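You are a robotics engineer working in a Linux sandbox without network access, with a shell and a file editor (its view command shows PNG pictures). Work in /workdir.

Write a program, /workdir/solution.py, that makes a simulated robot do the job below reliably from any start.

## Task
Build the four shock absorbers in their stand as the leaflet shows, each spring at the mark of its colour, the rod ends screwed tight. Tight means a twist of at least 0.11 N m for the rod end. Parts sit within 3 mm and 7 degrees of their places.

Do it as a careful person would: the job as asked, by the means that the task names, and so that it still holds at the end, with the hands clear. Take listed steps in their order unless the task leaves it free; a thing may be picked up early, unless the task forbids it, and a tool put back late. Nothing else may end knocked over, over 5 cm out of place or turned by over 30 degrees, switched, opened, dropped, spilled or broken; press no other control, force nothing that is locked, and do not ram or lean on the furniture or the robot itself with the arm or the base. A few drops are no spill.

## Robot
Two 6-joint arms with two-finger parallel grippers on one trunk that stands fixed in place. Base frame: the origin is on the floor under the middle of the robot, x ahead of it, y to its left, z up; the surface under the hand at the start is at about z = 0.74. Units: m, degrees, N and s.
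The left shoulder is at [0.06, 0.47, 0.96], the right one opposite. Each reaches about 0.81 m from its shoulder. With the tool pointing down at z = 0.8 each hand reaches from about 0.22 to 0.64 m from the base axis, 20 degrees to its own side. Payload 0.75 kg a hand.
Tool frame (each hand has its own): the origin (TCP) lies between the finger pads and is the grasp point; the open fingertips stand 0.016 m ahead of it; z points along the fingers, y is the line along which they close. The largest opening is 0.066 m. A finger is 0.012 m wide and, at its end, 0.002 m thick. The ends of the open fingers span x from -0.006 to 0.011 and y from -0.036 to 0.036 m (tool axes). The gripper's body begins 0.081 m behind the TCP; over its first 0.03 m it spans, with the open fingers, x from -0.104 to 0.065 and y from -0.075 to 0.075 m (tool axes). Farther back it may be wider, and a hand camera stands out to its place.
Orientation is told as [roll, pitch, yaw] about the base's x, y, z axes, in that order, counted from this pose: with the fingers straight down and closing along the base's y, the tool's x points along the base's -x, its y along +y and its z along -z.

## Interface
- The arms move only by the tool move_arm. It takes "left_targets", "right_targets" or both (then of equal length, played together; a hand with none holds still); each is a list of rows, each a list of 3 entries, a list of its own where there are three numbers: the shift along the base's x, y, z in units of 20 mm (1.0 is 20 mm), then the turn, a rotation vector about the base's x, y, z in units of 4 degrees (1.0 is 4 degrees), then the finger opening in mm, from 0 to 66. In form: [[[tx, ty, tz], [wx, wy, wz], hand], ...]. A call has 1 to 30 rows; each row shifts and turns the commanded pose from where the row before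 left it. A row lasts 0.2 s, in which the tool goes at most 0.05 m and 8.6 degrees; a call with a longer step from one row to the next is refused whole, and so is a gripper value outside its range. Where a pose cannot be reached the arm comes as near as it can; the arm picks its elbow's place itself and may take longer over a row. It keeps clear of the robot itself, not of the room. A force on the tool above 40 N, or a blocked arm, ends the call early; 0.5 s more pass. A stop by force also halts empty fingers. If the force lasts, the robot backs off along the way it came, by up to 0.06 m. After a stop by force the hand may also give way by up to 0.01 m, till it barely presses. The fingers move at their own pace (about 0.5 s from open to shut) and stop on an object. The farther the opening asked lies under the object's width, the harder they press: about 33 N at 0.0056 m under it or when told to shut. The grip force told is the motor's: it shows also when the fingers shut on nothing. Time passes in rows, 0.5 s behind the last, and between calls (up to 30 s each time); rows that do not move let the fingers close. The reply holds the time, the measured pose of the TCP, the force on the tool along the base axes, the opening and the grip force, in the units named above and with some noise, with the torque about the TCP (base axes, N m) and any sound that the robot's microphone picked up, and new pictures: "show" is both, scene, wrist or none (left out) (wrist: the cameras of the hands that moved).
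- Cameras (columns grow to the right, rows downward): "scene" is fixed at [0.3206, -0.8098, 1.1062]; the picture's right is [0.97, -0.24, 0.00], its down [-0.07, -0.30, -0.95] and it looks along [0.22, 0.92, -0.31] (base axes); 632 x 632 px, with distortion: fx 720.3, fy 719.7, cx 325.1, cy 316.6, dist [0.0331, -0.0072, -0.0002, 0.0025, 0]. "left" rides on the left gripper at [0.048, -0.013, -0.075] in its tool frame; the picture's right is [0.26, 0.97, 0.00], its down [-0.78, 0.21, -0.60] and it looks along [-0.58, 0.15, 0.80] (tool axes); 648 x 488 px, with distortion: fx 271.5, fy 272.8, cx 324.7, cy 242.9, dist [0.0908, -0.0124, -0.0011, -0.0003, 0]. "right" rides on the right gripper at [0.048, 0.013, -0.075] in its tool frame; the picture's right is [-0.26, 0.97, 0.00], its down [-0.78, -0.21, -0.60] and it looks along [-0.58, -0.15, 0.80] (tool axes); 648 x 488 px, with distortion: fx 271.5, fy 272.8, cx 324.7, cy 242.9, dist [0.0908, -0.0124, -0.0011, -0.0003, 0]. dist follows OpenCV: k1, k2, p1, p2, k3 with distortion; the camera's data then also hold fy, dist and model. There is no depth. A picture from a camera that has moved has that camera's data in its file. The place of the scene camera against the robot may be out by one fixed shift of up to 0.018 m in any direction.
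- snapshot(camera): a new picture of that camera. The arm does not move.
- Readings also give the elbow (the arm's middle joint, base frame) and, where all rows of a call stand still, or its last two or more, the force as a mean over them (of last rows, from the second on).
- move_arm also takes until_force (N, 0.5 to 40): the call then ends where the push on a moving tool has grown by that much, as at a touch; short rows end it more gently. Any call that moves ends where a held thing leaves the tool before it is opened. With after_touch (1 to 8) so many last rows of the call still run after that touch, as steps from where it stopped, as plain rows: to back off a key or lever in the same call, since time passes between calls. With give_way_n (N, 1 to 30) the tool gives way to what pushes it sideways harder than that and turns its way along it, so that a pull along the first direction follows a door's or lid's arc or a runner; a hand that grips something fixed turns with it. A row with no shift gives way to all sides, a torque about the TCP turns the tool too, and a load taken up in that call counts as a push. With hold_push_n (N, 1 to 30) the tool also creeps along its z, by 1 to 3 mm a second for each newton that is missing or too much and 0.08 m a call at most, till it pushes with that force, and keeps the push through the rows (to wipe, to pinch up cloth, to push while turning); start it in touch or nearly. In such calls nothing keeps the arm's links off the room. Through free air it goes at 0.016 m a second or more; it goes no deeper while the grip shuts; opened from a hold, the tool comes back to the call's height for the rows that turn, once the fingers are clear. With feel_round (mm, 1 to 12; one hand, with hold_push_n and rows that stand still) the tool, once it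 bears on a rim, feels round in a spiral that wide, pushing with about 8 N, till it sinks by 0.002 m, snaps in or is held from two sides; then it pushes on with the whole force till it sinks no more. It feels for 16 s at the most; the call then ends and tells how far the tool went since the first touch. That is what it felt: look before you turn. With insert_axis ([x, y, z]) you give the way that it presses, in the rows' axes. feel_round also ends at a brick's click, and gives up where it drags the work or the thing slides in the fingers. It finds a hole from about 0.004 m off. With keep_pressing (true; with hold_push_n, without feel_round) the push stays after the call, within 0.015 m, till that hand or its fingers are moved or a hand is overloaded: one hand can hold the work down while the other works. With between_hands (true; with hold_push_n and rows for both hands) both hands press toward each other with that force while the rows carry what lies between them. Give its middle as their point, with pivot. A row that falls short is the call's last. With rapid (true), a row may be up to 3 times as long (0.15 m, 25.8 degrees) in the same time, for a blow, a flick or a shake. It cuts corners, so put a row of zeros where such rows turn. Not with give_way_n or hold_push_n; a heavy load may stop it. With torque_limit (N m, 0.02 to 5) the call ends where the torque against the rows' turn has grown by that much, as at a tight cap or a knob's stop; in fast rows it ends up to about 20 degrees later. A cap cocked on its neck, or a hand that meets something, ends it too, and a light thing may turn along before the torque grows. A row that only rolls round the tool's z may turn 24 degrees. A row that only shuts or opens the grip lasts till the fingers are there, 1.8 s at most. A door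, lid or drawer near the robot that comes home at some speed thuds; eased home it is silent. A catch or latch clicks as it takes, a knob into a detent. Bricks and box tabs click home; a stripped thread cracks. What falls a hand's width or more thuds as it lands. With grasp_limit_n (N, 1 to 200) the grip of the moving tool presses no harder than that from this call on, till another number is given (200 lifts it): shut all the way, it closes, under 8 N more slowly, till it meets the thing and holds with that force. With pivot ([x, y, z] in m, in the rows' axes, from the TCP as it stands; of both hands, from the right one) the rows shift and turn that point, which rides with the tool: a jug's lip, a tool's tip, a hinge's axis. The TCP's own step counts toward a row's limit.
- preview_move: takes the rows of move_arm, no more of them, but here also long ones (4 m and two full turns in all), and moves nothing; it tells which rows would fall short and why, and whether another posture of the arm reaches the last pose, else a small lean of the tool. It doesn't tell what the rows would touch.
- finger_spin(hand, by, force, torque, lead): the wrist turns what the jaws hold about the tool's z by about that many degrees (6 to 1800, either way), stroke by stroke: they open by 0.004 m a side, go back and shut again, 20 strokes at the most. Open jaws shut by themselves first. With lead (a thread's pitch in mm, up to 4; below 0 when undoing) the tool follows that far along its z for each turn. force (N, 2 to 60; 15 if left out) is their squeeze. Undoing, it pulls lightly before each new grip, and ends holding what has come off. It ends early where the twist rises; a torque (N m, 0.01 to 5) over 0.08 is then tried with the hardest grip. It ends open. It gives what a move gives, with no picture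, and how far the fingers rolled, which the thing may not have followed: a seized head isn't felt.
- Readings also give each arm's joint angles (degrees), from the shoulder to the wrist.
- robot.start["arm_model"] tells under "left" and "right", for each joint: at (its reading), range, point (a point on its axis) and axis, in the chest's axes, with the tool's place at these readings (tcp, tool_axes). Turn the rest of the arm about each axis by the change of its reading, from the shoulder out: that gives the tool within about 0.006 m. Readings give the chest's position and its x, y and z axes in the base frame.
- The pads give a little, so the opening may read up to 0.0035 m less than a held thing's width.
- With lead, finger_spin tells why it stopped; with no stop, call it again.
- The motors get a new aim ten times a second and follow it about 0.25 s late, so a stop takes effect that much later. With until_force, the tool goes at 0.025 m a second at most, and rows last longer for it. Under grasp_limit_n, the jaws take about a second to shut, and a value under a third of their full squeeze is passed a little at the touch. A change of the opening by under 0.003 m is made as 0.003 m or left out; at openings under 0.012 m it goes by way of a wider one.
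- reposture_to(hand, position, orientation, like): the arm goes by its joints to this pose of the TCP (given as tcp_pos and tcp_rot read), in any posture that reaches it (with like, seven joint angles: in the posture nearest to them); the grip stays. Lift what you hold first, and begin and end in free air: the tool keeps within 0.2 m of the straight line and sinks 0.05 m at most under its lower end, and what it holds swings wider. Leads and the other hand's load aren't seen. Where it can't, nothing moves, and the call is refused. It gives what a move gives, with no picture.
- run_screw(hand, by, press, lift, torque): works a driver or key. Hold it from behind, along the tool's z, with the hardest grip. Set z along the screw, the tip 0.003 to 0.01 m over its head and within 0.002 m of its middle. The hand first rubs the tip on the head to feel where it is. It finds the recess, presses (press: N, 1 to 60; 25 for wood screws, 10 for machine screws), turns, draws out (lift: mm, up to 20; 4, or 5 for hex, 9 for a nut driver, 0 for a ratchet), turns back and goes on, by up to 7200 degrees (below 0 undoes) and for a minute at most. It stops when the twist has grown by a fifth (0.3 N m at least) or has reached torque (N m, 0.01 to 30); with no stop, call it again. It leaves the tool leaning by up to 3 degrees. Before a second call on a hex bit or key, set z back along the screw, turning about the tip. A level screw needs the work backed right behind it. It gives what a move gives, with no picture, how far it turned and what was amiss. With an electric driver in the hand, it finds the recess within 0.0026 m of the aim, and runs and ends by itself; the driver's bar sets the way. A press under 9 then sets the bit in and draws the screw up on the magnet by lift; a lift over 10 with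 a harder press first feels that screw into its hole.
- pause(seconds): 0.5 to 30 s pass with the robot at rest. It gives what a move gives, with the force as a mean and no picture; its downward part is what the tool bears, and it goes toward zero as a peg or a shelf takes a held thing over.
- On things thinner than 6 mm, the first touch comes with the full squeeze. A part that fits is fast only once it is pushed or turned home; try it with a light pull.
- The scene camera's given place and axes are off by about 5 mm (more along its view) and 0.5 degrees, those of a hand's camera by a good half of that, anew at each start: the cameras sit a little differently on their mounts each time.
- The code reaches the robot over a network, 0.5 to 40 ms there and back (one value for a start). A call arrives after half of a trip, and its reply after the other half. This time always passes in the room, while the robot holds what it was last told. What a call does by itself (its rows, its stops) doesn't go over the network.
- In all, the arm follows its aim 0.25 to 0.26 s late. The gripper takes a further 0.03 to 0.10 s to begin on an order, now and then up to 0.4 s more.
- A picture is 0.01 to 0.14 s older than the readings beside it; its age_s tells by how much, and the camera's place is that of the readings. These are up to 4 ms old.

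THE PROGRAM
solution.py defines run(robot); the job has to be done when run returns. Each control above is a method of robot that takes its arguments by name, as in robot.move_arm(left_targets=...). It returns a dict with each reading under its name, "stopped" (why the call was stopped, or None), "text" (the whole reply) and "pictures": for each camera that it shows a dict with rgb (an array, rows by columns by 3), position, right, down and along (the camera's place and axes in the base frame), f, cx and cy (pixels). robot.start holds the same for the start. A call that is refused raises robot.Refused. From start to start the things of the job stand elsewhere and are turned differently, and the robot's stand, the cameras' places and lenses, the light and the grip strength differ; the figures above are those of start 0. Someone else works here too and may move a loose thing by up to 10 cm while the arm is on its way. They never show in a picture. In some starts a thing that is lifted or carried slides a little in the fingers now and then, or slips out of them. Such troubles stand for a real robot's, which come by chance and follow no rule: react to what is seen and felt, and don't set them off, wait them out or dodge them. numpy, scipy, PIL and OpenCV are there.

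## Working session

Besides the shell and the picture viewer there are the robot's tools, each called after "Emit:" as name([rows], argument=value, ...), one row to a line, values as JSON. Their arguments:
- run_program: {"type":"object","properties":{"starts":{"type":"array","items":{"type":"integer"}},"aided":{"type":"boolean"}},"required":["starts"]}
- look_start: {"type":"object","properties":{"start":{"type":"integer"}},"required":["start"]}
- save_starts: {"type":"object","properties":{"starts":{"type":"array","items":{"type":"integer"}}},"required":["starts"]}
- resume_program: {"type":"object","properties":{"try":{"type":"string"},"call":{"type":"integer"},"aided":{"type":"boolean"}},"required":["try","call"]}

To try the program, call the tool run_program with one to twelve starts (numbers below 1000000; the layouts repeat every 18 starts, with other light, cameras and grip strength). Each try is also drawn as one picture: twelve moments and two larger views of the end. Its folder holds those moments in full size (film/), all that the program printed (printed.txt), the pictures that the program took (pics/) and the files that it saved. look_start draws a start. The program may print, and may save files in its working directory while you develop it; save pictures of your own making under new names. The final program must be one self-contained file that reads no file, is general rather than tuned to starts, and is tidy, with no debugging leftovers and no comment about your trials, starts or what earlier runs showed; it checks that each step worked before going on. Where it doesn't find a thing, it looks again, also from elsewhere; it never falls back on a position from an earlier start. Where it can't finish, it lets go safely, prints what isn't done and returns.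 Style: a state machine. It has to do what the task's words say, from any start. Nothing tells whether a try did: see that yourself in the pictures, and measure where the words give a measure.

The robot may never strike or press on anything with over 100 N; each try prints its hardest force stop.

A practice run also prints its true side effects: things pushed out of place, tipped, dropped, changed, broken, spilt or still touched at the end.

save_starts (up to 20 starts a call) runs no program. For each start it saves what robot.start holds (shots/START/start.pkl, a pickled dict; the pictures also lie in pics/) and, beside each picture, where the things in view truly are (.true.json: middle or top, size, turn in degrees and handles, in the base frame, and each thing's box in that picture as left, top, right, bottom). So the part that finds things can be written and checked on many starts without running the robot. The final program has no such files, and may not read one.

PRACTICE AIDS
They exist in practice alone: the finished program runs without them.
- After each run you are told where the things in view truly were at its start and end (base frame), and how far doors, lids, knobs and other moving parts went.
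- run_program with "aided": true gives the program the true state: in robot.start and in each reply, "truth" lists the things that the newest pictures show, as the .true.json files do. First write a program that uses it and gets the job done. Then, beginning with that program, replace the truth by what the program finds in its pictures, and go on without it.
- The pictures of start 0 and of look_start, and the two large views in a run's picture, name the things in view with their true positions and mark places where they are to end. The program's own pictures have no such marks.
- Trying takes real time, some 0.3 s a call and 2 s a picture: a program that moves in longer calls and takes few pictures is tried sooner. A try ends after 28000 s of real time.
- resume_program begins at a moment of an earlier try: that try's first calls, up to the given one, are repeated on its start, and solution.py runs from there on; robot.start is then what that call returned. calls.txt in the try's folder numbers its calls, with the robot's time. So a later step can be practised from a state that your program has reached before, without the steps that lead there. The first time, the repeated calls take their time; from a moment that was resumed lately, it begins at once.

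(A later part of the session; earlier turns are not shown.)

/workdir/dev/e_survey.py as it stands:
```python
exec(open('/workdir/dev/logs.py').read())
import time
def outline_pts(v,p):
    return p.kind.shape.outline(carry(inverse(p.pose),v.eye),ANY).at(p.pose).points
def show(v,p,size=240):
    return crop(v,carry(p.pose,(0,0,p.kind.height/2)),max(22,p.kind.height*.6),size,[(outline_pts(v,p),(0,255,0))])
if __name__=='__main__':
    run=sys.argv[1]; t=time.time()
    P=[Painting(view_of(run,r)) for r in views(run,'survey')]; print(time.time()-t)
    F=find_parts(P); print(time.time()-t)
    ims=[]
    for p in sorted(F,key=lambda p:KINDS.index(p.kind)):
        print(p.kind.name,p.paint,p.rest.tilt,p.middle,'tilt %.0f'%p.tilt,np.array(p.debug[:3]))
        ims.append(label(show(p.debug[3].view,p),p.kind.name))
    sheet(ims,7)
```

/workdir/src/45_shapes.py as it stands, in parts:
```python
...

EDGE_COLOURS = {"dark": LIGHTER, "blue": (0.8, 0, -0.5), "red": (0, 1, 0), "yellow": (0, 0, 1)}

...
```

View /tmp/a.png

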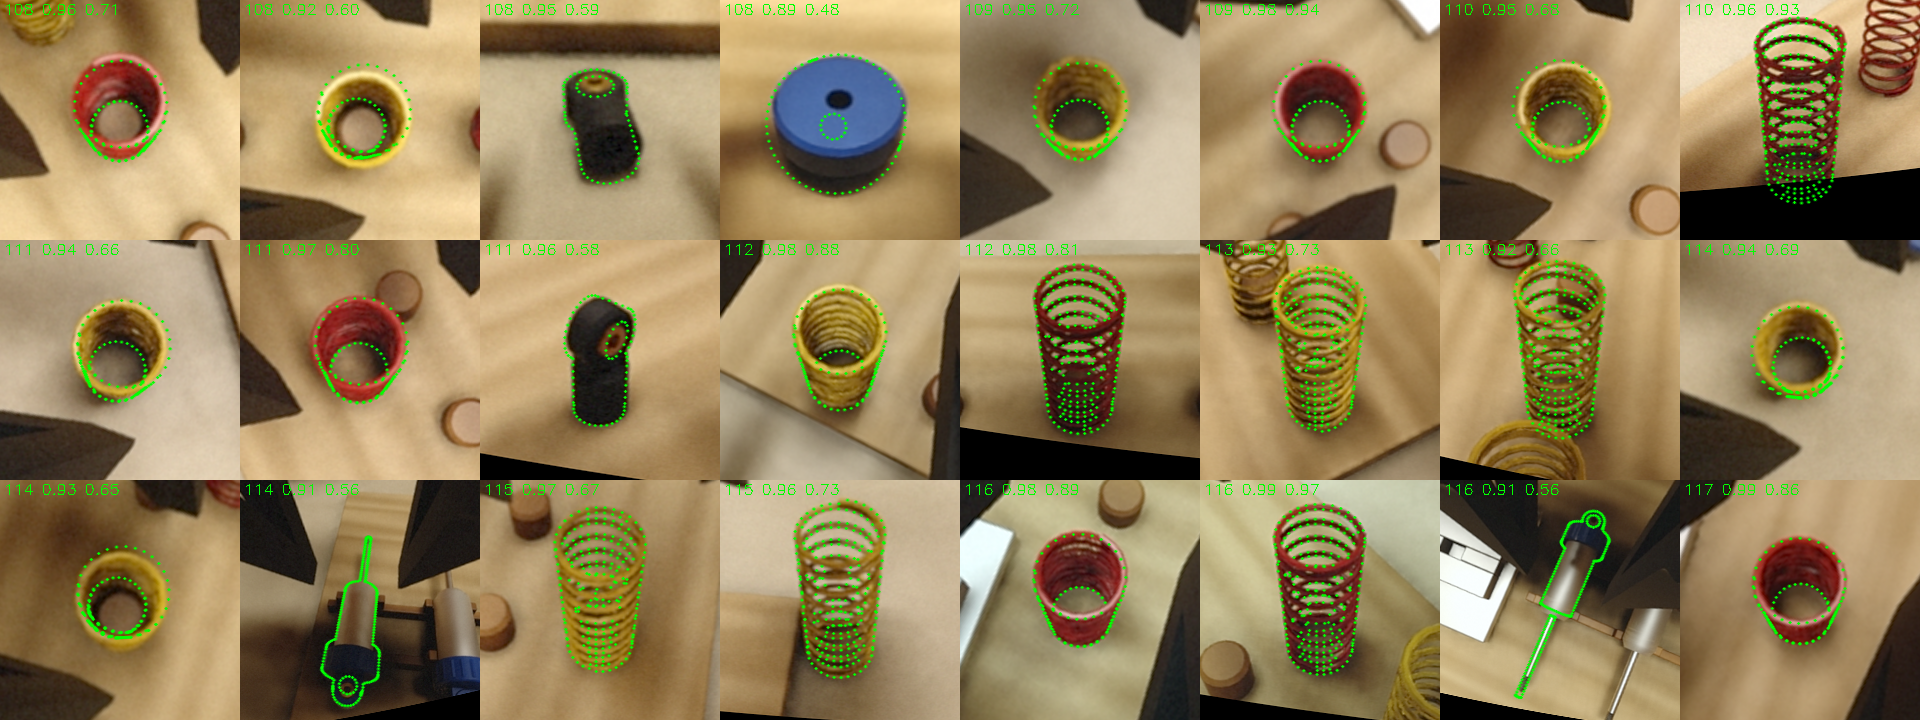

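```bash
cd /workdir; sed -i 's/"red": (0, 1, 0), "yellow": (0, 0, 1)}/"red": (-0.6, 1, 0), "yellow": (-0.35, -0.35, 1.1)}/' src/45_shapes.py; export OMP_NUM_THREADS=1 OPENBLAS_NUM_THREADS=1; time python dev/e_hover.py 108 109 110 111 112 113 114 115 116 117 121 | grep spring
```

```text
spring 1 22 like [0.91 0.92 0.96 0.98 0.99] share [0.69 0.76 0.86 0.93 0.99]
spring 0 49 like [0.   0.03 0.24 0.58 0.87] share [0.   0.   0.08 0.18 0.77]
real	0m24.017s
user	0m43.417s
sys	0m0.204s
```

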